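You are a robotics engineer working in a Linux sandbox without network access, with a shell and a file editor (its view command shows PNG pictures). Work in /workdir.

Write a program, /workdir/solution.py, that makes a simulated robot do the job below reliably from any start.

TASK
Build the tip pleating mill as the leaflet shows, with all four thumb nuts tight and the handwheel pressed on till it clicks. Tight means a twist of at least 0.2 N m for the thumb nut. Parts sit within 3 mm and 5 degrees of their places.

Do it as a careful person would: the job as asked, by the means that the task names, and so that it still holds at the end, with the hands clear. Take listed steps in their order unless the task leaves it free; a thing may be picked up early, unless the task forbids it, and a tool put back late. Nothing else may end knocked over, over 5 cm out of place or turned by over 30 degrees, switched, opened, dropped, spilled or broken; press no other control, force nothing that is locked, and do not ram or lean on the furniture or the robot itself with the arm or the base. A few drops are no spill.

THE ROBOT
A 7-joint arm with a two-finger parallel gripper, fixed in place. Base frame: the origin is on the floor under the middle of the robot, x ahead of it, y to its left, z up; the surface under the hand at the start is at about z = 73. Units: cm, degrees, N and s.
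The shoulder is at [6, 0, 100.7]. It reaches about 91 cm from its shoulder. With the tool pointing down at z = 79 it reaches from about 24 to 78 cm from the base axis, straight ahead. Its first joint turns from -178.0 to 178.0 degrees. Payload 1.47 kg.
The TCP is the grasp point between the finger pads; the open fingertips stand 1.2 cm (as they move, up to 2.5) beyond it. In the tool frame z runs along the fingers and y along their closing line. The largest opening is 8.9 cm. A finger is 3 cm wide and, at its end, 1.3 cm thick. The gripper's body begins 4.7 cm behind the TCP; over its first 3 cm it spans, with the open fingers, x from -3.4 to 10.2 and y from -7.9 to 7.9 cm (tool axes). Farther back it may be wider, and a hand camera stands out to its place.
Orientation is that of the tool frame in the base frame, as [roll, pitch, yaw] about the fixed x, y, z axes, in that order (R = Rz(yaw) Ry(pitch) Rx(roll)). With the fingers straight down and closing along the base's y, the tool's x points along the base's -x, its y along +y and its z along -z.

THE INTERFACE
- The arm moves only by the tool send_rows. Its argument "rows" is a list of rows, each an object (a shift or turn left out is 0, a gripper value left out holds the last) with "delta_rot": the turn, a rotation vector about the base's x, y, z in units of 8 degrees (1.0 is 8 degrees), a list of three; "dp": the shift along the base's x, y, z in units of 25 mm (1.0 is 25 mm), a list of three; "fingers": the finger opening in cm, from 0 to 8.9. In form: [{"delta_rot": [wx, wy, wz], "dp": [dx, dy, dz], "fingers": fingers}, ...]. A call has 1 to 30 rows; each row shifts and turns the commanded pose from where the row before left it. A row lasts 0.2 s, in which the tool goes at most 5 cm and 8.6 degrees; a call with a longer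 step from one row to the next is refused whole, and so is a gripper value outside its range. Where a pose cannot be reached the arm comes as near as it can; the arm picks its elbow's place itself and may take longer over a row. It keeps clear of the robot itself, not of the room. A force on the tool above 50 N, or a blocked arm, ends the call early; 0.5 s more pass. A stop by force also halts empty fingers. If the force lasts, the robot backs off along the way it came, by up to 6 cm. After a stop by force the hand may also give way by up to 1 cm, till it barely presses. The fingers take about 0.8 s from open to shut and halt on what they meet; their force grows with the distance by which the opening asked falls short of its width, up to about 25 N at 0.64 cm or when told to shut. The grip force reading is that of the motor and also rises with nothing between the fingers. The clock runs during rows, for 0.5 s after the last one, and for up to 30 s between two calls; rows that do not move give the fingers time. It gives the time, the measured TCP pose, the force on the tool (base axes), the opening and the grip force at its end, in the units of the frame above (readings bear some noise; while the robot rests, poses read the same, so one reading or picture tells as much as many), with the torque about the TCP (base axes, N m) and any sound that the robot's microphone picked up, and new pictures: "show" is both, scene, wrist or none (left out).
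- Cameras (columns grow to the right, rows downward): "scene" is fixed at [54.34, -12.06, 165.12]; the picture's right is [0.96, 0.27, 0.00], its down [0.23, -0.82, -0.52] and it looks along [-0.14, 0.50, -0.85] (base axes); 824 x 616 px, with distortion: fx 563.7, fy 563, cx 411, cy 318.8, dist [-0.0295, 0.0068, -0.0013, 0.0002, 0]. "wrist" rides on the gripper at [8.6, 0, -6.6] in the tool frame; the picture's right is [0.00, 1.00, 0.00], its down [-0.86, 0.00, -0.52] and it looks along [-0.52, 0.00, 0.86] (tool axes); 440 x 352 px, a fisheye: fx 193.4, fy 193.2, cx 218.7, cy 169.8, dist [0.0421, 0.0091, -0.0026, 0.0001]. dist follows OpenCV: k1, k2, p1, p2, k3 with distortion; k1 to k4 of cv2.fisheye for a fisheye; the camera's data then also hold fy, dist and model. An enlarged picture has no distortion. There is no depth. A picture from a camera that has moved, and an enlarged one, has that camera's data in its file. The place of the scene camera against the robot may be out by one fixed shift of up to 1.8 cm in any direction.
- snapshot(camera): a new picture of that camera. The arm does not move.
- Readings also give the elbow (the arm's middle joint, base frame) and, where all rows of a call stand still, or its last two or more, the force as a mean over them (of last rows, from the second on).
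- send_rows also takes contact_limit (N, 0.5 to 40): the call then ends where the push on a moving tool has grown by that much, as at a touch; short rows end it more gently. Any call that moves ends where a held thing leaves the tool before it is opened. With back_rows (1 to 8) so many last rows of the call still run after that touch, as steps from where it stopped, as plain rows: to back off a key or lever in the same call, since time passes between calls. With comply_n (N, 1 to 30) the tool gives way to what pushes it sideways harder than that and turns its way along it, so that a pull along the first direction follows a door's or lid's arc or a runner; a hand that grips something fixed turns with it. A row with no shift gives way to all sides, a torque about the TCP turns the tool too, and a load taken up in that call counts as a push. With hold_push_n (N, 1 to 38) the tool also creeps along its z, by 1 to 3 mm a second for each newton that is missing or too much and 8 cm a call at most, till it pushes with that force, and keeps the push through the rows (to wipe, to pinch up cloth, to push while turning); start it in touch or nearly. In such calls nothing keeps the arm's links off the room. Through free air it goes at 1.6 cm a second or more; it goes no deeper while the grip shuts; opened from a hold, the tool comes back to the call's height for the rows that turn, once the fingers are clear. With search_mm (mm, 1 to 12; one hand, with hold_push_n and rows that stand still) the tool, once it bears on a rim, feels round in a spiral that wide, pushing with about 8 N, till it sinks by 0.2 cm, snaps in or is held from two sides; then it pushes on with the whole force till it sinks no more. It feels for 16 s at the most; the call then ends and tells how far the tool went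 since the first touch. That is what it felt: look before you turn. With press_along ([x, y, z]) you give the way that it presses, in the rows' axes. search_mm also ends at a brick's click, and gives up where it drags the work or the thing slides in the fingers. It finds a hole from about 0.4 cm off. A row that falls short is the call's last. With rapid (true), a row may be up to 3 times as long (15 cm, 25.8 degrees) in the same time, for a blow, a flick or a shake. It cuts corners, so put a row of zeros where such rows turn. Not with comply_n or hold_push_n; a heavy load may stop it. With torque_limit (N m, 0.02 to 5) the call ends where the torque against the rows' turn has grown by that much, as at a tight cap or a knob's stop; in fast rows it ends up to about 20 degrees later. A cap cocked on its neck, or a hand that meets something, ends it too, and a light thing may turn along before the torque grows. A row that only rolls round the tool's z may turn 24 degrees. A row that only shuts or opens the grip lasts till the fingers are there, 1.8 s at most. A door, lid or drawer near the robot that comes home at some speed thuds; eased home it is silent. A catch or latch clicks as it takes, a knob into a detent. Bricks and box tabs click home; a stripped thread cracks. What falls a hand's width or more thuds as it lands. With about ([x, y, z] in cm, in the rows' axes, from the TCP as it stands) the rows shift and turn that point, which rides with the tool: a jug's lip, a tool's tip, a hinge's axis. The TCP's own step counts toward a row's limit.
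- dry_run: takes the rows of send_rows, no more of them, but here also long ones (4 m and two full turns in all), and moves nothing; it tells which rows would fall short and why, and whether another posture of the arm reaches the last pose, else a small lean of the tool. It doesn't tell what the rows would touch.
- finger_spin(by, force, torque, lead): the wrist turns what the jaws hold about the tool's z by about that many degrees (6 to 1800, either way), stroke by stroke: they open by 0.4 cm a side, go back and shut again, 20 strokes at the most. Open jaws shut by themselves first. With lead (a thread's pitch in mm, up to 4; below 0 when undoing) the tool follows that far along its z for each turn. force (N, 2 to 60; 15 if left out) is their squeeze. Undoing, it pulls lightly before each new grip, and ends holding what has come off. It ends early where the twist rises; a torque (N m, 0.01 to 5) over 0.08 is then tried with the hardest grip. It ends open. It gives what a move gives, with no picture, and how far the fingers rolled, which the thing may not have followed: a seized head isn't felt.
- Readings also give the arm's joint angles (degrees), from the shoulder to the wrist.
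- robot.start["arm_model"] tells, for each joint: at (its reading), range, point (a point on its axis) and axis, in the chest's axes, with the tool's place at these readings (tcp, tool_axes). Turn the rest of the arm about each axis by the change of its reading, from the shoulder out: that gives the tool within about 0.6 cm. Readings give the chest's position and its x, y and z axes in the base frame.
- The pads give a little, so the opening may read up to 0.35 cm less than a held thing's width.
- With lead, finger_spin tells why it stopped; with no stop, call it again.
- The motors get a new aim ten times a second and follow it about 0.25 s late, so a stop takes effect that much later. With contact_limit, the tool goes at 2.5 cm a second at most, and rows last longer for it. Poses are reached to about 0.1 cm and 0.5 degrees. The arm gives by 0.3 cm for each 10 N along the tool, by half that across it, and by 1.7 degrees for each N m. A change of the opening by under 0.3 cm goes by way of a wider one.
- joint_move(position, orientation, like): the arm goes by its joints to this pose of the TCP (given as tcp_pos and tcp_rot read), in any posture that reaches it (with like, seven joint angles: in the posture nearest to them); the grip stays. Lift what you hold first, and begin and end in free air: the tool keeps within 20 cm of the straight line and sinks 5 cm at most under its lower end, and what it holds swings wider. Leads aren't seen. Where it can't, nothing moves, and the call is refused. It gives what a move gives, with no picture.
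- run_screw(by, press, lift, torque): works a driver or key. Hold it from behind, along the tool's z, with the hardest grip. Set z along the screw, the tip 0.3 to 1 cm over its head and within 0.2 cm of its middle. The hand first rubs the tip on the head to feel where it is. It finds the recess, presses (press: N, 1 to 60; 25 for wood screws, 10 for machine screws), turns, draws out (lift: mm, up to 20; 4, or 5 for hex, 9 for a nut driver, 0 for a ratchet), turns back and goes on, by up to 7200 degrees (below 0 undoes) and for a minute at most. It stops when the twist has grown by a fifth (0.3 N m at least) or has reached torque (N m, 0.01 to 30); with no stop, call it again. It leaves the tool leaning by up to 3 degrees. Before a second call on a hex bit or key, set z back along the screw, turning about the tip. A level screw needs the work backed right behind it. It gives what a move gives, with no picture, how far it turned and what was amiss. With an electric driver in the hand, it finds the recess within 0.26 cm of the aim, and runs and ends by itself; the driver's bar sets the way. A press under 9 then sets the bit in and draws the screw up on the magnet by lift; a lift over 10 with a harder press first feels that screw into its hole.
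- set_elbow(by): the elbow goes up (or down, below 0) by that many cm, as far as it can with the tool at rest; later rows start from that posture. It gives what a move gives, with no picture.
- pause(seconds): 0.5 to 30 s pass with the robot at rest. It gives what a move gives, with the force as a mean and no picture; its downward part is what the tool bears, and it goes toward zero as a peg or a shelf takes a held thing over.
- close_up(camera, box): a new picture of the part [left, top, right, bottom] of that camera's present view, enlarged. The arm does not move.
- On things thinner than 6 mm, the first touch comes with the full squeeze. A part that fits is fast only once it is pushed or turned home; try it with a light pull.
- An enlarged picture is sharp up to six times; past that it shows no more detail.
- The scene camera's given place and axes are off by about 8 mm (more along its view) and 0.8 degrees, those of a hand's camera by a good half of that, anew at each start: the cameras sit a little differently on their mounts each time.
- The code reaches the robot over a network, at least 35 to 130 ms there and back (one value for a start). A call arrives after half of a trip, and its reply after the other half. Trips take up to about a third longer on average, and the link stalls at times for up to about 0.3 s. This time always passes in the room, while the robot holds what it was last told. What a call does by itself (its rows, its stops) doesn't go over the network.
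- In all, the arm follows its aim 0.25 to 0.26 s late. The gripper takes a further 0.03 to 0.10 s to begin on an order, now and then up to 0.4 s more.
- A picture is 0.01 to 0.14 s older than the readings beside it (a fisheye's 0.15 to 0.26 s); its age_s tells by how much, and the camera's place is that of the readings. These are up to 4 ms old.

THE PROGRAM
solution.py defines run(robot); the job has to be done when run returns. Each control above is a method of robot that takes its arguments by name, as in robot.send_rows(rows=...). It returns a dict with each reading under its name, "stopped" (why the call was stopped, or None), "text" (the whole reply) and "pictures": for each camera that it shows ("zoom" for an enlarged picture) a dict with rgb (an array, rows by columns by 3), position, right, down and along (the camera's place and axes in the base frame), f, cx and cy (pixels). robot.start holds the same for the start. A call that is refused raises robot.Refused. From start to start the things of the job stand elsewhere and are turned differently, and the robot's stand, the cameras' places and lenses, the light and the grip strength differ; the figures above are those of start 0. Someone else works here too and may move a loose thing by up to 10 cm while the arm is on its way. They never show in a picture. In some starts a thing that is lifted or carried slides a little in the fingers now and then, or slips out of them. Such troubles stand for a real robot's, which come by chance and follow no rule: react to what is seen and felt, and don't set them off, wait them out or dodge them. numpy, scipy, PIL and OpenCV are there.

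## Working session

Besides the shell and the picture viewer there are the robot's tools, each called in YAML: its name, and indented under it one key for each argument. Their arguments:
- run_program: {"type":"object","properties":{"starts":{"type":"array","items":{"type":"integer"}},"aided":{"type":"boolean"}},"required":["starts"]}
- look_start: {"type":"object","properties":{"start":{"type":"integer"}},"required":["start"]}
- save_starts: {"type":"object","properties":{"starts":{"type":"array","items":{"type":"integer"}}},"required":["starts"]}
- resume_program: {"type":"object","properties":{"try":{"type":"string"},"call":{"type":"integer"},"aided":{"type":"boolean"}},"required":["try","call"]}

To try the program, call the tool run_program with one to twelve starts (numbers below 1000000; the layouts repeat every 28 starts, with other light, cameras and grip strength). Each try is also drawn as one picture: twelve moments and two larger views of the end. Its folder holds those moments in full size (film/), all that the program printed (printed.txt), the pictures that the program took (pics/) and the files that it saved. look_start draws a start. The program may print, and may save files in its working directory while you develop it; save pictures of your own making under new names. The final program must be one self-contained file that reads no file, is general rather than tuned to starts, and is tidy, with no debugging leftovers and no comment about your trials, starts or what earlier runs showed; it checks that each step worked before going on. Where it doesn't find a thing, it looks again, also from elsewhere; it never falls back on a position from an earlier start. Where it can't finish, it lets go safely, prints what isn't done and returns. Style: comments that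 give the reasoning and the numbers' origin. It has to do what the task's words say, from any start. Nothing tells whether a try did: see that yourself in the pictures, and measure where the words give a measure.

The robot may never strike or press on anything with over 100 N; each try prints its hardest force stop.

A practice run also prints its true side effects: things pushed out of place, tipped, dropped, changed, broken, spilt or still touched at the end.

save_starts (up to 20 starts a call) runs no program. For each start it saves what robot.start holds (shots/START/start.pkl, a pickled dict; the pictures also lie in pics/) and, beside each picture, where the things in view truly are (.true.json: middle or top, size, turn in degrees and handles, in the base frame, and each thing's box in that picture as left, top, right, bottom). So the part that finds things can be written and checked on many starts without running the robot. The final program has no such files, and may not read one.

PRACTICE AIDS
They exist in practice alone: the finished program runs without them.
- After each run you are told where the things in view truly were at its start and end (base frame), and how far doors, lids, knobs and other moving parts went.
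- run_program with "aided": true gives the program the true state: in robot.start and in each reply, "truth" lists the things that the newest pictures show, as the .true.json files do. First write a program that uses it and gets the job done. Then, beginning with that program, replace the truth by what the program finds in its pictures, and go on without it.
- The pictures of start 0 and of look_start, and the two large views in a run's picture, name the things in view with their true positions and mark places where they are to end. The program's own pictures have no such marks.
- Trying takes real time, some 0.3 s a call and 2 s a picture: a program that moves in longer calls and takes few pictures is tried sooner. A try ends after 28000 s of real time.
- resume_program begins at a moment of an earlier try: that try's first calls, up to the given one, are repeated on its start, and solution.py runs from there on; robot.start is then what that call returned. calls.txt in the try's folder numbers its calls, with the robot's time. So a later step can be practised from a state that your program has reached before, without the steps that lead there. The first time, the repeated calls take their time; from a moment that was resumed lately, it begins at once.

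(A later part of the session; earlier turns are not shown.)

```bash
cd /workdir && cat src/40_arm.py src/50_finding.py
```

```text
# ----------------------------------------------------------------------------
# The arm
# ----------------------------------------------------------------------------
def pointing_down(azimuth):
    """The tool's axes with the fingers down and the camera toward that bearing."""
    x = heading(azimuth)
    return np.column_stack([x, np.cross(-EZ, x), -EZ])


class Arm:
    """Sends poses as rows, keeps track of the commanded pose, and takes pictures."""
    ROW_CM, ROW_DEGREES = 2.5, 8.0      # the rows' units

    def __init__(self, robot):
        self.robot = robot
        self.mount = np.eye(4)          # the hand camera's mounting error, once it is known
        self.note(robot.start)
        self.aim = self.tool.copy()
        model = robot.start["arm_model"]
        shoulder, _, _, elbow, _, wrist, flange = np.array(model["point"])
        self.shoulder = shoulder + robot.start["chest position"]
        self.upper_arm, self.forearm = np.linalg.norm(elbow - shoulder), np.linalg.norm(wrist - elbow)
        self.forearm_offset = angle_between(wrist - elbow, np.array(model["axis"][4]))
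        z = np.array(model["axis"][6])
        self.hand_length = (np.array(model["tcp"]) - wrist) @ z
        self.wrist_offset = np.linalg.norm(np.cross(flange - wrist, z))

    def note(self, reply):
        self.reply = reply
        self.tool = pose(reply["tcp_pos"], Rotation.from_euler("xyz", reply["tcp_rot"], degrees=True).as_matrix())
        self.opening = reply["opening"]
        self.force = np.array(reply.get("mean force", reply["contact_force"]))

    def wrist(self, T):
        """Where the forearm ends at a pose of the tool (or at many)."""
        z = T[..., :3, 2]
        flange = T[..., :3, 3] - self.hand_length * z
        back = self.shoulder - flange
        return flange + self.wrist_offset * unit(back - (back * z).sum(-1, keepdims=True) * z)

    def slack(self, T):
        """By how much the arm could stretch further at a pose; below 0 it is out of reach."""
        return self.upper_arm + self.forearm - np.linalg.norm(self.wrist(T) - self.shoulder, axis=-1)

    def bend(self, T):
        """How far the tool points down from the forearm's axis at a pose; through 0 the wrist would flip."""
        d, z = self.wrist(T) - self.shoulder, T[..., :3, 2]
        far = np.linalg.norm(d, axis=-1)
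        cosine = (self.forearm ** 2 + far ** 2 - self.upper_arm ** 2) / (2 * self.forearm * far)
        forearm = np.arcsin(d[..., 2] / far) - np.arccos(np.clip(cosine, -1, 1))
        return np.degrees(forearm - np.arctan2(z[..., 2], (z * unit(d * [1, 1, 0])).sum(-1))) - self.forearm_offset

    def spin(self, T):
        """The angle of the last joint at a pose: 0 with the camera on the side away from the robot."""
        x, y, outward = T[..., :3, 0], T[..., :3, 1], (self.wrist(T) - self.shoulder) * [1, 1, 0]
        return np.degrees(np.arctan2((outward * y).sum(-1), (outward * x).sum(-1)))

    def unfold(self, T):
        """A pose as bearing, radius and height from the shoulder, lean (2), and spin of the last joint."""
        d = T[:3, 3] - self.shoulder
        R = turn(EZ, -bearing(d)) @ T[:3, :3]
        lean = unit(np.cross(-EZ, R[:, 2])) * angle_between(-EZ, R[:, 2])
        upright = Rotation.from_rotvec(-lean, degrees=True).as_matrix() @ R
        return np.array([bearing(d), np.hypot(d[0], d[1]), d[2], lean[0], lean[1], bearing(upright[:, 0])])

    def fold(self, q):
        R = turn(EZ, q[0]) @ Rotation.from_rotvec([q[3], q[4], 0], degrees=True).as_matrix() @ pointing_down(q[5])
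        return pose(self.shoulder + q[1] * heading(q[0]) + q[2] * EZ, R)

    def drawn_in(self, T, spare=0.7):
        """The pose, brought toward the shoulder as far as it takes to reach it."""
        inward = -unit((T[:3, 3] - self.shoulder) * [1, 1, 0])
        for _ in range(4):
            T = shifted(T, inward * max(0.0, spare - self.slack(T)))
        return T

    def line(self, a, b, step=3.5):
        """Poses on the way from a to b that keep 33 cm from the robot's axis and never turn the
        last joint through its stop."""
        qa, qb = self.unfold(a), self.unfold(b)
        last_joint = -self.reply["joint angles"][6]
        qa[5] = last_joint + wrap(qa[5] - last_joint)
        d = qb - qa
        angle = abs(wrap(d[0]) + d[5]) + np.hypot(d[3], d[4]) + np.radians(abs(wrap(d[0]))) * np.hypot(qa[3], qa[4])
        n = int(np.ceil(max(np.linalg.norm(b[:3, 3] - a[:3, 3]) / step, angle / 7.0, 1)))
        poses = []
        for t in np.linspace(0, 1, n + 1):
            p, q = (1 - t) * a[:3, 3] + t * b[:3, 3] - self.shoulder, qa + t * d
            q[:2] = bearing(p), max(np.hypot(p[0], p[1]), min(33, qa[1], qb[1]))
            poses.append(self.fold(q))
        return poses

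    @staticmethod
    def straight(a, b, step=3.5, degrees=7.5):
        w = turn_vector(b[:3, :3] @ a[:3, :3].T)
        n = int(np.ceil(max(np.linalg.norm(b[:3, 3] - a[:3, 3]) / step, np.linalg.norm(w) / degrees, 1)))
        return [pose(a[:3, 3] + t * (b[:3, 3] - a[:3, 3]),
                     Rotation.from_rotvec(t * w, degrees=True).as_matrix() @ a[:3, :3])
                for t in np.arange(1, n + 1) / n]

    def rows(self, poses):
        rows, last = [], self.aim
        for T in poses:
            w = turn_vector(T[:3, :3] @ last[:3, :3].T)
            rows.append({"dp": ((T[:3, 3] - last[:3, 3]) / self.ROW_CM).tolist(),
                         "delta_rot": (w / self.ROW_DEGREES).tolist()})
            last = T
        return rows

    def follow(self, poses, fingers=None, rest=0, **options):
        """Go through the poses.  Returns why the arm stopped on the way, or None."""
        # A row may go 5 cm and 8.6 degrees at most.
        poses = poses[:1] + [T for a, b in zip(poses, poses[1:]) for T in self.straight(a, b, 4.8, 8.4)] + poses[-1:] * rest
        while poses:
            poses = self.straight(self.aim, poses[0], 4.8, 8.4) + poses[1:]
            part, poses = poses[:30], poses[30:]
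            rows = self.rows(part)
            if fingers is not None:
                rows[0]["fingers"] = float(fingers)
            self.note(self.robot.send_rows(rows=rows, **options))
            self.track(part[-1], 0.15 if np.abs([row["dp"] for row in rows[-4:]]).max() > 0.25 else 0.4)
            if self.reply["stopped"]:
                return self.reply["stopped"]
        return None

    def track(self, wanted, trust):
        """Update the commanded pose, which drifts by some 0.04 cm a call.  The arm ends a slow move 0.05 cm
        from it and a fast one up to 0.3 cm, so a reading is trusted in part; after a stop it is all there is."""
        off, w = self.tool[:3, 3] - wanted[:3, 3], turn_vector(self.tool[:3, :3] @ wanted[:3, :3].T)
        near = not self.reply["stopped"] and np.linalg.norm(off) < 0.7
        self.aim = pose(wanted[:3, 3] + (trust if near else 1) * off,
                        Rotation.from_rotvec(w * (0.2 if near and np.linalg.norm(w) < 0.8 else 1),
                                             degrees=True).as_matrix() @ wanted[:3, :3])

    def is_at(self, T, within=0.35):
        return np.linalg.norm(self.tool[:3, 3] - T[:3, 3]) < within and angle_apart(self.tool, T) < 2

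    def heard(self, sound):
        return any(line.startswith("heard") and sound in line for line in self.reply["text"].splitlines())

    def move(self, T, step=3.5, **options):
        return self.follow(self.straight(self.aim, T, step), **options)

    def grip(self, opening):
        self.note(self.robot.send_rows(rows=[{"fingers": float(opening)}]))
        return self.opening

    def feel_for_hole(self, way, force):
        """Bear along a way and feel round for 0.4 cm till the held thing sinks in."""
        self.note(self.robot.send_rows(rows=[{}] * 5, hold_push_n=force, search_mm=4, press_along=way.tolist()))
        # The arm has given way to the force that is left: 0.03 cm a newton along the tool, half of it across.
        R = self.tool[:3, :3]
        self.aim = shifted(self.tool, -R @ ([0.015, 0.015, 0.03] * (self.force @ R)))

    def spin_fingers(self, **arguments):
        self.note(self.robot.finger_spin(**arguments))
        self.aim = self.tool.copy()

    def raise_elbow(self):
        """The elbow wanders sideways as the hand turns; the reckoning of reach and room takes it to be on top."""
        outward = unit((self.wrist(self.tool) - self.shoulder) * [1, 1, 0])
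        if abs(np.cross(outward, self.reply["elbow"] - self.shoulder)[2]) > 10:
            self.note(self.robot.set_elbow(by=20))

    def is_twisted(self):
        """Has the wrist come out flipped, which costs it much of its reach, or has a joint met its end?"""
        return self.reply["joint angles"][5] < 0 < self.bend(self.tool) - 20 or "at its end" in self.reply["text"]

    def untwist(self):
        """Go by the joints into the plain posture: elbow on top, and the hand 35 cm over the bench."""
        azimuth = self.unfold(self.tool)[0]
        T = self.fold([azimuth, 42, 8, 0, 0, 0])
        orientation = Rotation.from_matrix(T[:3, :3]).as_euler("xyz", degrees=True)
        with contextlib.suppress(self.robot.Refused):
            self.note(self.robot.joint_move(position=T[:3, 3].tolist(), orientation=orientation.tolist(),
                                            like=[azimuth, -10, 0, 110, 0, 80, 0]))
            self.aim = self.tool.copy()

    def wait(self, seconds=0.6):
        self.note(self.robot.pause(seconds=seconds))

    def view(self, picture):
        tool = View(picture).given @ inverse(CAMERA)
        view = View(picture, self.mount, (hand_screen(self.opening), tool))
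        view.tool = tool
        return view

    def look(self):
        """The hand camera's whole picture."""
        return self.view(self.robot.snapshot(camera="wrist")["pictures"]["wrist"])

    def look_at(self, points, margin=5):
        """An enlarged picture of the hand camera round some points; None if they are out of view."""
        lens = View(self.robot.start["pictures"]["wrist"])
        px = lens.to_pixels(apply(inverse(self.tool @ CAMERA @ self.mount), points))
        px = px[lens.inside(px, 2)]
        if len(px) < 0.5 * len(points):
            return None
        mid, half = (px.min(0) + px.max(0)) / 2, np.maximum((px.max(0) - px.min(0)) / 2 + margin, 30)
        box = np.concatenate([np.maximum(mid - half, 0), np.minimum(mid + half, [lens.width, lens.height])])
        return self.view(self.robot.close_up(camera="wrist", box=box.tolist())["pictures"]["zoom"])


# ----------------------------------------------------------------------------
# Finding things by colour and outline
# ----------------------------------------------------------------------------
class Chart:
    """A square grid on the bench."""

    def __init__(self, centre, half, cell):
        self.cell, self.n = cell, int(2 * half / cell)
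        self.corner = np.array(centre, float) - [half, half, 0]
        self.points = self.point(np.dstack(np.meshgrid(np.arange(self.n), np.arange(self.n))))

    def point(self, index):
        index = np.asarray(index, float)
        return self.corner + self.cell * np.concatenate([index, np.zeros_like(index[..., :1])], -1)

    def index(self, points):
        return (points[..., :2] - self.corner[:2]) / self.cell

    def read(self, layer, points):
        i = np.clip(np.rint(self.index(points)).astype(int), 0, self.n - 1)
        return layer[i[..., 1], i[..., 0]]

    def disc(self, radius):
        return cv2.getStructuringElement(cv2.MORPH_ELLIPSE, (2 * int(round(radius / self.cell)) + 1,) * 2)


def blurred(layer, sigma):
    """A wide Gaussian blur, done at a coarser scale for speed."""
    k = max(1, int(sigma / 3))
    small = cv2.resize(layer.astype(np.float32), None, fx=1 / k, fy=1 / k, interpolation=cv2.INTER_AREA)
    return cv2.resize(cv2.GaussianBlur(small, (0, 0), sigma / k), layer.shape[1::-1])


class TopView:
    """A picture laid flat on the chart, its colours taken against those of the bench's wood.

    A tint is (log R/G, log G/B, log G).  Less the wood's tint nearby, it hardly
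    changes with the light or the camera's colour cast.  `on_bench` marks cells that are
    known to lie on the bench; it keeps the cream leaflet from being taken for the wood.
    """

    def __init__(self, view, chart, on_bench=True):
        self.view, self.chart = view, chart
        px, sight = view.project(chart.points), view.eye - chart.points
        behind_hand = view.hidden(chart.points[::4, ::4].reshape(-1, 3)).reshape(px[::4, ::4].shape[:2])
        behind_hand = cv2.resize(cv2.dilate(behind_hand.astype(np.uint8), np.ones((3, 3))), px.shape[1::-1])
        self.seen = view.inside(px, 2) & (behind_hand == 0) & (unit(sight)[..., 2] > 0.3)
        rgb = view.colours(px)
        log, (red_clipped, green_clipped) = np.log(rgb + 6), np.moveaxis(rgb[..., :2] > 248, -1, 0)
        tint = np.dstack([log[..., 0] - log[..., 1], log[..., 1] - log[..., 2], log[..., 1]])
        usual = self.usual_wood(tint, red_clipped, (on_bench + 0.01) / np.linalg.norm(sight, axis=-1) ** 3)
        # In strong light the wood's red is clipped, then its green.  They are put back as the wood would have them.
        green_lost = green_clipped * np.maximum(usual[1] - tint[..., 1], 0)
        tint += green_lost[..., None] * np.float32([-1, 1, 1])
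        red_lost = red_clipped * np.maximum(usual[0] - tint[..., 0], 0)
        tint[..., 0] += red_lost
        self.washed_out = rgb[..., 2] > 242
        self.tint = tint - self.local_wood(tint, usual)
        # What then comes out brighter than the wood nearby is paler instead, as the white blocks are.
        self.tint[..., 1] -= np.where(self.washed_out, green_lost, np.clip(self.tint[..., 2], 0, green_lost))
        self.tint[..., 0] -= np.clip(-0.6 * self.tint[..., 1], 0, red_lost)
        sunlit = self.seen & red_clipped & (self.tint[..., 0] < 0.05) & (np.abs(self.tint[..., 1]) < 0.11)
        self.wood = np.maximum(self.like(WOOD_TINT), sunlit)

    def usual_wood(self, tint, clipped, weight):
        """The wood has the commonest bright warm tint.  Where that is clipped, the wood's shadows give the hue."""
        def commonest(cells):
            counts, a, b = np.histogram2d(*tint[cells][:, :2].T, bins=40, range=[(-0.1, 0.5), (0.1, 0.7)],
                                          weights=weight[cells])
            i, j = np.unravel_index(cv2.GaussianBlur(counts, (0, 0), 1.5).argmax(), counts.shape)
            return cells & (np.abs(tint[..., :2] - [a[i], b[j]]).max(-1) < 0.05)

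        usual = np.float32([0.17, 0.27, 5.1])
        warm = self.seen & (tint[..., 0] > -0.02) & (tint[..., 1] > 0.12) & (tint[..., 2] > 4.4)
        wood = commonest(warm)
        if wood.any():
            usual[2] = np.median(tint[wood, 2])
            if clipped[wood].mean() > 0.3:
                wood = commonest(warm & ~clipped & (tint[..., 2] > usual[2] - 0.35) & (tint[..., 1] > 0.17))
        if wood.any():
            usual[:2] = np.median(tint[wood, :2], axis=0)
        return usual

    def local_wood(self, tint, usual):
        """The wood's tint, followed across light and shade."""
        local = usual
        for sigma in (10, 5):
            wood = self.seen & ~self.washed_out & (np.abs(tint - local) < [0.06, 0.07, 0.4]).all(-1)
            total = blurred(tint * wood[..., None], sigma / self.chart.cell) + 0.02 * local
            local = total / (blurred(wood, sigma / self.chart.cell)[..., None] + 0.02)
        return local

    def like(self, ranges):
        """0 to 1: how well each cell's tint lies in the ranges."""
        lo, hi = np.array(ranges, np.float32).T
        inside = np.minimum(self.tint - lo, hi - self.tint) / np.float32([0.06, 0.08, 0.25])
        return np.clip(inside.min(-1) + 0.5, 0, 1) * self.seen

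    def outline(self, shape, T, first=(0, 0), size=None):
        """The cells that a posed shape covers in this view."""
        mask, eye = np.zeros((size or self.chart.n,) * 2, np.uint8), self.view.eye
        for corners in shape.hulls:
            d = apply(T, corners) - eye
            far = (eye[2] - self.chart.corner[2]) / np.maximum(-d[:, 2:], 1.0)
            cells = self.chart.index(eye + d * far) - first
            cv2.fillConvexPoly(mask, cv2.convexHull(np.rint(cells * 16).astype(np.int32)), 1, shift=4)
        return mask

    def cover(self, things):
        mask = np.zeros_like(self.seen)
        for shape, T in things:
            mask |= self.outline(shape, T) > 0
        return mask


class Search:
    """Looks for one kind of thing in a top view, leaving out the cells that known things cover."""

    def __init__(self, top, kind, covered=False, ground=False):
        self.top, self.kind, self.chart = top, kind, top.chart
        self.open = (top.seen & ~np.asarray(covered)).astype(np.float32)
        self.like = top.like(kind.tint) * self.open * (1 - top.wood)
        self.ground = np.maximum(top.wood, top.washed_out | ground) * self.open
        self.rim = self.chart.disc(0.5 + 0.1 * kind.shape.size)

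    def spots(self, where, most):
        """Places in `where` (a mask) that are rich in the thing's colour and poor in it further out."""
        sigma = 0.4 * self.kind.shape.size / self.chart.cell
        rich = (blurred(self.like, sigma) - blurred(self.like, 2 * sigma)) * where
        rich *= np.minimum(3 * blurred(self.ground, 2 * sigma) / (blurred(self.open, 2 * sigma) + 0.01), 1)
        out = []
        while len(out) < most and rich.max() > 0.03:
            i, j = np.unravel_index(rich.argmax(), rich.shape)
            out.append(self.chart.point((j, i)))
            cv2.circle(rich, (int(j), int(i)), int(2 * sigma), 0, -1)
        return out

    def match(self, poses, reach):
        """Each of the poses, shifted by up to `reach` to where it matches best: (score, pose).

        The score is 1 where the outline is filled with the thing's colour and has bare ground round it.
        """
        shape, chart, eye = self.kind.shape, self.chart, self.top.view.eye
        sight = apply(poses[0], shape.mid) - eye
        middle = chart.index(eye + sight * (chart.corner[2] - eye[2]) / sight[2])
        half = int((shape.size * min(np.linalg.norm(sight) / -sight[2], 1.6) * 1.15 + 1.2) / chart.cell)
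        play, first = int(np.ceil(reach / chart.cell)), np.rint(middle).astype(int) - half
        size = (fft.next_fast_len(2 * (half + play) + 1, real=True),) * 2
        cut = np.float32([[1, 0, play - first[0]], [0, 1, play - first[1]]])
        like, opened, ground = fft.rfft2([cv2.warpAffine(m, cut, size, flags=cv2.INTER_NEAREST)
                                          for m in (self.like, self.open, self.ground)])
        bodies = np.array([self.top.outline(shape, T, first, 2 * half + 1) for T in poses])
        rims = np.array([cv2.dilate(body, self.rim) - body for body in bodies])
        bodies, rims = (np.conj(fft.rfft2(np.float32(m / (m.sum((1, 2), keepdims=True) + 1)), size)) for m in (bodies, rims))
        filled, in_view, spilt, rim_in_view, bare = (
            fft.irfft2(layer * masks, size)[:, :2 * play + 1, :2 * play + 1]
            for layer, masks in ((like, bodies), (opened, bodies), (like, rims), (opened, rims), (ground, rims)))
        score = filled / np.maximum(in_view, 0.5) - spilt / np.maximum(rim_in_view, 0.3)
        score *= np.minimum((bare + 0.03) / (0.4 * rim_in_view + 0.03), 1) * (0.8 + 0.2 * in_view)
        nearer = sight[2] / (chart.corner[2] - eye[2])      # a raised thing shifts less than its image
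        out = []
        for T, scores in zip(poses, score):
            i, j = np.unravel_index(scores.argmax(), scores.shape)
            out.append((float(scores[i, j]), shifted(T, np.array([j - play, i - play, 0]) * chart.cell * nearer)))
        return out

    def match_at(self, spot, rest, level):
        """The good matches near a spot, the best first: in a resting posture at that level, at any yaw."""
        shape, eye = self.kind.shape, self.top.view.eye
        height = level + apply(rest, shape.mid)[2]
        middle = eye + (spot - eye) * (height - eye[2]) / (spot[2] - eye[2])
        # Turning about the vertical brings it back to the same look this many times.
        repeats = sum((rest @ S @ inverse(rest))[2, 2] > 0.99 for S in self.kind.alike)
        poses = [pose(middle, turn(EZ, yaw) @ rest[:3, :3]) @ pose(-shape.mid) for yaw in range(0, 360 // repeats, 10)]
        matches = self.match(poses, 0.6 * shape.size)
        score = np.array([m[0] for m in matches])
        peak = (score >= np.roll(score, 1)) & (score >= np.roll(score, -1)) & (score > score.max() - 0.15)
        return [matches[i] for i in np.argsort(-score) if peak[i]][:4]


def flat_moves(T):
    return [slide(EX), slide(EY), swing(EZ, T[:3, 3])]


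def free_height_moves(T):
    return flat_moves(T) + [slide(EZ)]


def six_moves(T):
    return [slide(T[:3, i]) for i in range(3)] + [swing(T[:3, i], T[:3, 3]) for i in range(3)]


def fit(views, shape, T, wide, moves=flat_moves, screens=()):
    """Fit a shape to the edges in some views, from up to `wide` cm off.  Returns its pose and support."""
    at = 0.0
    for spread in (wide, wide / 3, 0.04):
        edges = [Edges(v, shape, T, 3 * spread, screens, max(0.15, shape.size / 40)) for v in views if v]
        edges = [e for e in edges if e.count >= 8]
        if not edges:
            return T, 0.0
        ways = moves(T)
        x = settle_edges(edges, [e.rates(ways) for e in edges], spread, spread / 2, np.ones(len(ways)), at)
        T, at = moved(T, ways, x), at + x
    return T, float(np.average([e.support() for e in edges], weights=[e.count for e in edges]))


def long_end_hint(view, T, screens):
    """Above 0 if the steel roller's long end is where the pose T has it: there the shaft looks the same
    before and beyond the place where the short end stops.  Its edges are too faint to tell, beside its glints."""
    steps, across = [], unit(np.cross(T[:3, 0], T[:3, 3] - view.eye))
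    for side in SIDES:
        along = side * np.array([[5.5, 5.8, 6.1, 6.4], [7.7, 8.1, 8.5, 8.9]])
        p = T[:3, 3] + along.reshape(-1, 1, 1) * T[:3, 0] + np.linspace(-0.35, 0.35, 9)[:, None] * across
        px, skin = view.project(p), (p + 0.6 * unit(view.eye - p)).reshape(-1, 3)
        seen = view.inside(px, 2) & ~view.hidden(skin, [*screens, (STEEL.shape, T)]).reshape(8, 9)
        seen, colours = seen.all(1).reshape(2, 4), np.log(view.colours(px) + 20).reshape(2, 4, -1)
        if not seen.any(1).all():
            return 0.0
        steps.append(np.abs(colours[0, seen[0]].mean(0) - colours[1, seen[1]].mean(0)).mean() + 0.02)
    return np.log(steps[0] / steps[1])


def edge_length(views, shape, T, screens=()):
    """How much edge the views show of a posed shape, in points 0.3 cm apart."""
    return sum(e.share.sum() for e in (Edges(v, shape, T, 0.1, screens) for v in views if v) if e.count)


def best_fit(views, shape, poses, wide, moves=flat_moves, screens=()):
    """Of the fits from several poses, the one that accounts for the most edge; the first if they are even."""
    def evidence(T, support):
        hint = sum(long_end_hint(v, T, screens) for v in views if v) if shape is STEEL.shape else 0
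        return (support - 0.25) * edge_length(views, shape, T, screens) + 5 * hint

    fits = [fit(views, shape, T, wide, moves, screens) for T in poses]
    return fits[np.argmax([evidence(*f) * (1.03 if f is fits[0] else 1) for f in fits])]
```

```bash
cd /workdir && cat src/55_bench.py src/57_fallen.py
```

```text
# ----------------------------------------------------------------------------
# What is known of the bench
# ----------------------------------------------------------------------------
def find_base(view, shoulder):
    """The base's pose in one picture, or None."""
    chart = Chart((*shoulder[:2], BENCH_HEIGHT), 100, 0.5)
    search = Search(TopView(view, chart), BASE)
    radius = np.linalg.norm((chart.points - shoulder)[..., :2], axis=-1)
    spots = search.spots((radius > 28) & (radius < 85), 4)
    matches = [search.match_at(spot, BASE.rests[0], BENCH_HEIGHT)[0] for spot in spots]
    for score, T in sorted(matches, key=lambda m: -m[0]):
        if score > 0.5:
            # The outline is nearly the same both ways round; the edges of posts and fence are not.
            T, support = max((fit([view], BASE.shape, T @ flat_pose(0, 0, 0, yaw), 1.0) for yaw in (0, 180)),
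                             key=lambda f: f[1])
            if support > 0.3:
                return T
    return None


class Part:
    """One part.  T is its pose (None while it isn't known), good to `doubt` cm."""

    def __init__(self, kind):
        self.kind, self.shape = kind, kind.shape
        self.T, self.doubt = None, np.inf
        self.last_seen = None       # where to look first
        self.set_aside = 0          # how often it was put down to be gripped anew
        self.fell = False           # it may then lie any way up
        self.views = []             # the views from several sides that its pose rests on, if it fell
        self.shunned = []           # the tool's poses at which taking it has failed
        self.held = self.placed = False

    @property
    def loose(self):
        return self.T is not None and not self.held and not self.placed

    @property
    def middle(self):
        return apply(self.T, self.shape.mid)

    def lose(self):
        if self.T is not None:
            self.last_seen = self.middle
        self.T, self.doubt, self.views, self.held, self.placed = None, np.inf, [], False, False

    def lies_at(self, goal):
        return (self.T is not None and self.shape.outside(goal, self.T) < 0.3
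                and angle_apart(self.T, goal @ self.kind.alike).min() < 20)


class Bench:
    def __init__(self, base, shoulder):
        self.base, self.board, self.board_doubt = base, None, np.inf
        self.height = base[2, 3]
        self.parts = [Part(kind) for kind, _ in STEPS]
        self.chart = Chart(base[:3, 3], 64, 0.25)
        self.radius = np.linalg.norm((self.chart.points - shoulder)[..., :2], axis=-1)
        x, y, _ = np.moveaxis(apply(inverse(base), self.chart.points), -1, 0)
        # The kit's stretch of the bench; other kits with like parts lie 65 cm and more to either side.
        self.zone = (np.abs(x) < 57) & (y > -25) & (self.radius < 92)
        self.behind = y > 0
        self.strip = self.zone & (np.abs(y) < 11)       # the bench is at least as deep as the base
        self.wood = np.zeros_like(self.zone)            # cells that were seen bare
        self.hidden = np.zeros_like(self.zone)          # cells that were seen covered by a known thing
        self.surface = self.room_behind = self.room_on_wood = None

    def things(self, but=None):
        """(shape, pose) of all known things that stand on the bench or the base."""
        fixed = [(BASE.shape, self.base)] + ([] if self.board is None else [(BOARD.shape, self.board)])
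        return fixed + [(p.shape, p.T) for p in self.parts if p.T is not None and not p.held and p is not but]

    def level(self, point):
        """The height of the surface at a point: the base's plate, the board or the bench."""
        for plate, T in ((BASE.shape.solids[0], self.base), (BOARD.shape.solids[0], self.board)):
            if T is not None and (np.abs(apply(inverse(T), point) - plate.mid) < plate.half)[:2].all():
                return self.height + 2 * plate.half[2]
        return self.height

    def survey(self, view, fixed_camera=False):
        """Take in a wide picture: check the known parts, look for the missing ones, note bare bench.

        The fixed camera's place is less sure and the arm may stand in its view, so it only adds.
        """
        top = TopView(view, self.chart, self.strip | self.wood)

        def doubt(point):
            return 1.0 if fixed_camera else 0.05 + (np.linalg.norm(point - view.eye) / 70) ** 2

        self.find_board(top, doubt)
        covers = {p: top.outline(p.shape, p.T) > 0 for p in self.parts if p.T is not None and not p.held}
        base = top.outline(BASE.shape, self.base) > 0
        board = np.zeros_like(base) if self.board is None else top.outline(BOARD.shape, self.board) > 0
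        self.note_wood(top, base | board, fixed_camera)
        uprights = top.cover([(UPRIGHTS, self.base)])

        def search_for(part):
            # A part on the base's plate shows against it, unless it has the plate's own grey.
            on_plate = part.fell and part.kind not in (NUT, STEEL)
            covered = np.any([uprights if on_plate else base] + [c for p, c in covers.items() if p is not part], axis=0)
            return Search(top, part.kind, covered, board | base)

        for part in self.parts:
            if part.loose and not part.views and not fixed_camera and doubt(part.middle) < 0.5:
                self.check(part, search_for(part), covers.pop(part), doubt(part.middle))
                if part.T is not None:
                    covers[part] = top.outline(part.shape, part.T) > 0
        # Parts of a telling colour go first, so that they can't be taken for others.
        for kind in (WHEEL, GUIDE, TRAY, BLUE, STEEL, BRASS, WHITE, BROWN, NUT):
            missing = [p for p in self.parts if p.kind is kind and p.T is None]
            if missing:
                for part, T in zip(missing, self.find(missing, search_for(max(missing, key=lambda p: p.fell)))):
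                    part.T = T
                    part.doubt = doubt(part.middle)
                    covers[part] = top.outline(part.shape, part.T) > 0
        self.note_room(top, np.any([base, board, *covers.values()], axis=0))

    def find_board(self, top, doubt):
        if self.board is None:
            search = Search(top, BOARD, top.outline(BASE.shape, self.base) > 0)
            search.like = np.max([search.like] + [top.like(k.tint) * search.open for k in (STEEL, BRASS, WHEEL)], axis=0)
            matches = [search.match_at(spot, BOARD.rests[0], self.height)[0] for spot in search.spots(self.zone, 4)]
            starts = [T for score, T in sorted(matches, key=lambda m: -m[0]) if score > 0.6]
        else:
            starts = [self.board] if doubt(self.board[:3, 3]) < self.board_doubt else []
        for T in starts:
            if top.view.inside(top.view.project(apply(T, BOARD.shape.corners))).mean() > 0.7:
                T, support = fit([top.view], BOARD.shape, T, 0.7, screens=[(BASE.shape, self.base)])
                if support > 0.35:
                    self.board, self.board_doubt = T, doubt(T[:3, 3])
                    return

    def check(self, part, search, cover, doubt):
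        """Is the part still where it was?  Sharpen its pose if this picture tells more."""
        if not cover.any() or search.open[cover].mean() < 0.7:
            return
        play = min(part.doubt, 1.0)
        poses = [moved(part.T, [swing(EZ, part.middle)], [np.radians(a * play)]) for a in (0, -8, 8)]
        score, T = max(search.match(poses, 0.3 + 1.5 * play + doubt), key=lambda m: m[0])
        if score < 0.25:
            # Glare can wash its colour out; its edges are there all the same.
            T, support = fit([search.top.view], part.shape, part.T, 0.3 + 0.4 * play, screens=self.things(part))
            if support < 0.4:
                part.lose()
                return
        shifted_by = np.linalg.norm(T[:3, 3] - part.T[:3, 3])
        if doubt < part.doubt or shifted_by > 0.3 + doubt:
            T, support = fit([search.top.view], part.shape, T, 0.4, screens=self.things(part))
            if support > 0.25:
                part.T, part.doubt = T, doubt

    def find(self, missing, search):
        """The poses of the sightings of some like parts, the best first."""
        kind, sightings, found = search.kind, [], []
        for spot in search.spots(self.zone & self.surface, len(missing) + 3):
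            for rest in kind.rests[:None if any(p.fell for p in missing) else 1]:
                matches = search.match_at(spot, rest, self.height)
                level = self.level(apply(matches[0][1], kind.shape.mid))
                for score, T in matches if level == self.height else search.match_at(spot, rest, level):
                    if score > 0.35:
                        T, support = fit([search.top.view], kind.shape, T, 0.4, screens=self.things())
                        if score + 2 * support > 1.42 and self.chart.read(self.surface, apply(T, kind.shape.mid)):
                            sightings.append((score + 2 * support, T))
        for _, T in sorted(sightings, key=lambda s: -s[0]):
            if all(kind.shape.distance(apply(inverse(U) @ T, kind.shape.mid)) > 0.7 for U in found):
                found.append(T)
        return found

    def note_wood(self, top, fixtures, fixed_camera):
        """The bench's surface is where wood was seen, with the gaps closed that the kit leaves in it."""
        near = fixed_camera | (np.linalg.norm(self.chart.points - top.view.eye, axis=-1) < 65)
        self.wood |= cv2.erode(((top.wood > 0.5) & near).astype(np.uint8), self.chart.disc(0.5)) > 0
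        self.hidden |= fixtures & top.seen
        # The dark of the front edge looks like a nut, so the surface ends a little short of it.
        self.surface = self.signed_distance(self.signed_distance(self.wood | self.hidden) > 6) > 7 - 2 * self.behind

    def note_room(self, top, known):
        """Whatever behind the base was never seen bare may be the leaflet or a carton: the hand keeps off it."""
        self.hidden |= known & top.seen
        unknown = cv2.morphologyEx((~self.wood & ~self.hidden).astype(np.uint8), cv2.MORPH_OPEN, self.chart.disc(2.5))
        self.room_on_wood = self.signed_distance(unknown > 0)
        self.room_behind = self.signed_distance((unknown > 0) & self.behind)

    def signed_distance(self, mask):
        out, inside = (cv2.distanceTransform(m.astype(np.uint8), cv2.DIST_L2, 3) for m in (~mask, mask))
        return (out - inside) * self.chart.cell

    def relief(self, but=None):
        """A chart of how high the known things stand above the bench."""
        heights = np.zeros(self.zone.shape, np.float32)
        solids = [apply(T, corners) for shape, T in self.things(but) for corners in shape.hulls]
        for corners in sorted(solids, key=lambda c: c[:, 2].max()):
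            cells = np.rint(self.chart.index(corners)).astype(np.int32)
            cv2.fillConvexPoly(heights, cv2.convexHull(cells), float(corners[:, 2].max() - self.height))
        return heights

    def skyline(self, margin):
        """The relief widened by a margin, and the unknown things: cartons of 15 cm, a leaning leaflet of 27 cm."""
        unknown = np.where(self.room_behind < 1, np.clip(15 - 2 * self.room_behind, 15, 27), 0)
        return np.maximum(cv2.dilate(self.relief(), self.chart.disc(margin)), unknown)

    def free_spots(self, part, most=3):
        """Bare places near a part where the hand can stand upright over it."""
        room = np.minimum(self.signed_distance(self.relief(part) > 0), self.room_on_wood) - part.shape.size
        cost = (np.linalg.norm(self.chart.points - part.middle, axis=-1) / 10 + np.maximum(7 - room, 0)
                + np.maximum(np.abs(self.radius - 54) - 8, 0) / 2 + np.maximum(12 - self.room_behind, 0) / 2)
        cost[(room < 1.5) | ~self.zone | ~self.wood | (self.radius > 68)] = np.inf
        spots = []
        while len(spots) < most and np.isfinite(cost.min()):
            i, j = np.unravel_index(cost.argmin(), cost.shape)
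            spots.append(self.chart.point((j, i)))
            cost[np.linalg.norm(self.chart.points - spots[-1], axis=-1) < 8] = np.inf
        return spots


# ----------------------------------------------------------------------------
# Making out a part that may lie anyhow: on its side, askew, on the mill
# ----------------------------------------------------------------------------
def lookalikes(kind, T, any_way_up=False):
    """The poses that T may have been mistaken for: turned by quarters, or off by a rib or a rim."""
    shape, poses = kind.shape, [T]
    core = pose(shape.mid * [kind is not STEEL, 1, 1])      # the steel roller's body lies off its middle
    for R in Rotation.create_group("O").as_matrix() if any_way_up else [turn(T[2, :3], a) for a in (90, 180, 270)]:
        U = T @ core @ pose(R=R) @ inverse(core)
        overlaps = shape.distance(apply(inverse(T) @ U, shape.corners)).mean() < 1.2
        if overlaps and all(angle_apart(U, V @ kind.alike).min() > 20 for V in poses):
            poses.append(U)
    offsets = {STEEL: (0, -0.5, 0.5, -1, 1), BRASS: (0, -0.5, 0.5, -1, 1), WHEEL: (0, -0.5, 0.5)}.get(kind, (0,))
    return [U @ pose(x * EX) for U in poses for x in offsets if not x or any_way_up or abs(U[2, 0]) < 0.5]


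def colour_votes(bench, view, part):
    """For each cell of a view's chart: up to 1 for the part's colour where another colour was due,
    down to -1 where the colour that was due is there."""
    top = TopView(view, bench.chart, bench.strip | bench.wood)

    def loosely(kind):
        # Flanks are darker than tops, and glint; the pale and the dark grey have no room for that.
        return top.like(kind.tint + np.array([(-0.03, 0.1), (-0.1, 0.1), (-1, 0.6)]) * (kind not in (WHITE, NUT)))

    base, uprights = (top.outline(shape, bench.base) > 0 for shape in (BASE.shape, UPRIGHTS))
    covers = {p: cv2.dilate(top.outline(p.shape, p.T), np.ones((3, 3))) > 0
              for p in bench.parts if p.T is not None and p is not part}
    plate = base & top.seen & ~np.any([uprights, *covers.values()], axis=0)
    due = np.where(bench.room_on_wood > 0.5, top.wood, 1)
    if bench.board is not None:
        due = np.where(top.outline(BOARD.shape, bench.board), top.like(BOARD.tint), due)
    if plate.any():
        grey = np.median(top.tint[plate], axis=0)
        due = np.where(base, top.like(grey[:, None] + np.outer([0.1, 0.12, 0.25], SIDES)), due)
    due = np.where(uprights, loosely(STEEL), due)
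    for p, cover in covers.items():
        due = np.where(cover, np.maximum(loosely(p.kind), due), due)
    own = loosely(part.kind) * (1 - top.wood)
    return (own * (1 - due) - (1 - own) * (0.4 + 0.6 * due)) * top.seen


class Space:
    """A grid of 30 x 30 x 16 cm over a point of the bench that tells where a part may be: near 1 where
    all views show its colour, below 0 where they show something else or a known thing stands."""
    CELL, CELLS = 0.4, (76, 76, 41)

    def __init__(self, bench, part, views, centre):
        self.kind, self.shape, self.rng = part.kind, part.shape, np.random.default_rng(0)
        self.corner = np.array([centre[0] - 15, centre[1] - 15, bench.height - 1])
        self.points = points = self.corner + self.CELL * np.indices(self.CELLS).reshape(3, -1).T
        things, votes = bench.things(part), []
        for view in views:
            sight = points - view.eye
            on_bench = view.eye + sight * (view.eye[2] - bench.height) / np.maximum(-sight[:, 2:], 1.0)
            votes.append(bench.chart.read(colour_votes(bench, view, part), on_bench))
        likely = np.max(votes, axis=0) > 0.1
        for view, vote in zip(views, votes):
            vote[likely] *= ~view.hidden(points[likely], things)
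        taken = points[:, 2] < bench.height - 0.3
        taken[likely] |= np.min([shape.distance(apply(inverse(T), points[likely])) for shape, T in things], axis=0) < -0.15
        votes = np.mean(votes, axis=0)
        self.seen, self.free = (gaussian_filter(v.reshape(self.CELLS), 0.6) for v in (votes, np.where(taken, -1.5, votes)))
        # Points just under the part's surface, and points a little way out from it.
        cloud = self.shape.mid + self.rng.uniform(-1, 1, (40000, 3)) * (np.ptp(self.shape.corners, axis=0) / 2 + 1)
        gap = self.shape.distance(cloud)
        self.within, self.around = cloud[(gap < -0.05) & (gap > -0.4)][:150], cloud[(gap > 0.3) & (gap < 0.9)][:150]

    def score(self, poses):
        """High where the part's colour fills a pose and ends at its surface."""
        def mean(layer, points):
            cells = (points @ poses[:, :3, :3].transpose(0, 2, 1) + poses[:, None, :3, 3] - self.corner) / self.CELL
            cells = np.moveaxis(np.rint(cells).astype(int), -1, 0)
            return layer.ravel()[np.ravel_multi_index(cells, self.CELLS, mode="clip")].mean(1)

        return mean(self.free, self.within) - 0.7 * mean(self.seen, self.around)

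    def best_of(self, poses, most):
        """The poses that score best, no two of them alike."""
        out, middles = [], poses[:, :3] @ [*self.shape.mid, 1]
        for i in np.argsort(-self.score(poses)):
            if all(np.linalg.norm(middles[i] - middles[j]) > 0.9
                   or angle_apart(poses[i], poses[j] @ self.kind.alike).min() > 25 for j in out):
                out.append(i)
                if len(out) == most:
                    break
        return list(poses[out])

    def search(self):
        """Strew poses where the colour is; each then takes ever smaller random steps, and keeps those that pay."""
        def poses_of(middles, turns):
            poses = np.tile(np.eye(4), (len(turns), 1, 1))
            poses[:, :3, :3], poses[:, :3, 3] = turns, middles - turns @ self.shape.mid
            return poses

        weight = np.maximum(self.free.ravel(), 0) ** 3 + 1e-9
        middles = self.rng.choice(self.points, 4000, p=weight / weight.sum())
        turns = Rotation.from_quat(self.rng.normal(size=(4000, 4))).as_matrix()
        scores = self.score(poses_of(middles, turns))
        for k, step in enumerate(np.geomspace(1.0, 0.12, 90)):
            shifts, swings = step * self.rng.normal(size=(2, *middles.shape))
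            m, t = middles + 0.7 * shifts, Rotation.from_rotvec(swings / self.shape.size).as_matrix() @ turns
            s = self.score(poses_of(m, t))
            better = s > scores
            middles[better], turns[better], scores[better] = m[better], t[better], s[better]
            if k in (15, 35):
                keep = np.argsort(-scores)[:len(scores) // 2]
                middles, turns, scores = middles[keep], turns[keep], scores[keep]
        return self.best_of(poses_of(middles, turns)[scores >= min(0.6 * scores.max(), scores.max())], 24)


def can_lie(bench, part, T):
    """A part is neither within another one, nor afloat."""
    middle, skin = apply(T, part.shape.mid), apply(T, part.shape.skin(0.3))
    others = [p for p in bench.parts if p.T is not None and p is not part]
    gaps = [shape.distance(apply(inverse(U), skin)).min() for shape, U in bench.things(part)]
    return (all(p.shape.distance(apply(inverse(p.T), middle)) > 0.2 for p in others)
            and min(skin[:, 2].min() - bench.height, *gaps) < 0.5)


def free_pose(bench, part, wide, close, centre, sightings):
    """A part's pose near a point and its support, from wide and enlarged views of several sides.
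    Colour proposes the poses, and the edges decide."""
    kind, shape, screens = part.kind, part.shape, bench.things(part)
    space = Space(bench, part, wide, centre)
    starts = space.search() + sightings
    starts += [T for k, at in STEPS if k is kind for T in lookalikes(kind, bench.base @ pose(at))]
    if kind is NUT:
        # A nut has nearly the grey of the base's plate; there it is sought only lying flat, which leaves less choice.
        grid = itertools.product(np.arange(-7.5, 7.5, 0.2), np.arange(-11, 11, 0.2), [PLATE_TOP])
        flat = space.best_of(np.array([bench.base @ pose(at) for at in grid]), 12)
        starts.append(best_fit(close, shape, [T @ rest for T in flat for rest in kind.rests[::2]], 0.3, screens=screens)[0])
    T, _ = best_fit(close, shape, [T for T in starts if can_lie(bench, part, T)] or starts, 0.3, six_moves, screens)
    nudges = space.rng.normal(size=(20, 6)) * np.repeat([0.3, 0.4 / shape.size], 3)      # out of a near miss
    T, _ = best_fit(close, shape, [T] + [moved(T, six_moves(T), by) for by in nudges], 0.2, six_moves, screens)
    T, support = best_fit(close, shape, lookalikes(kind, T, any_way_up=True), 0.15, six_moves, screens)
    # A few edges fit anywhere, so the support counts in full only where a good third of them is in view.
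    whole = sum(len(shape.edges(apply(inverse(T), view.eye), 0.3)[0]) for view in close)
    return T, support * min(edge_length(close, shape, T, screens) / (0.35 * whole), 1) * can_lie(bench, part, T)
```

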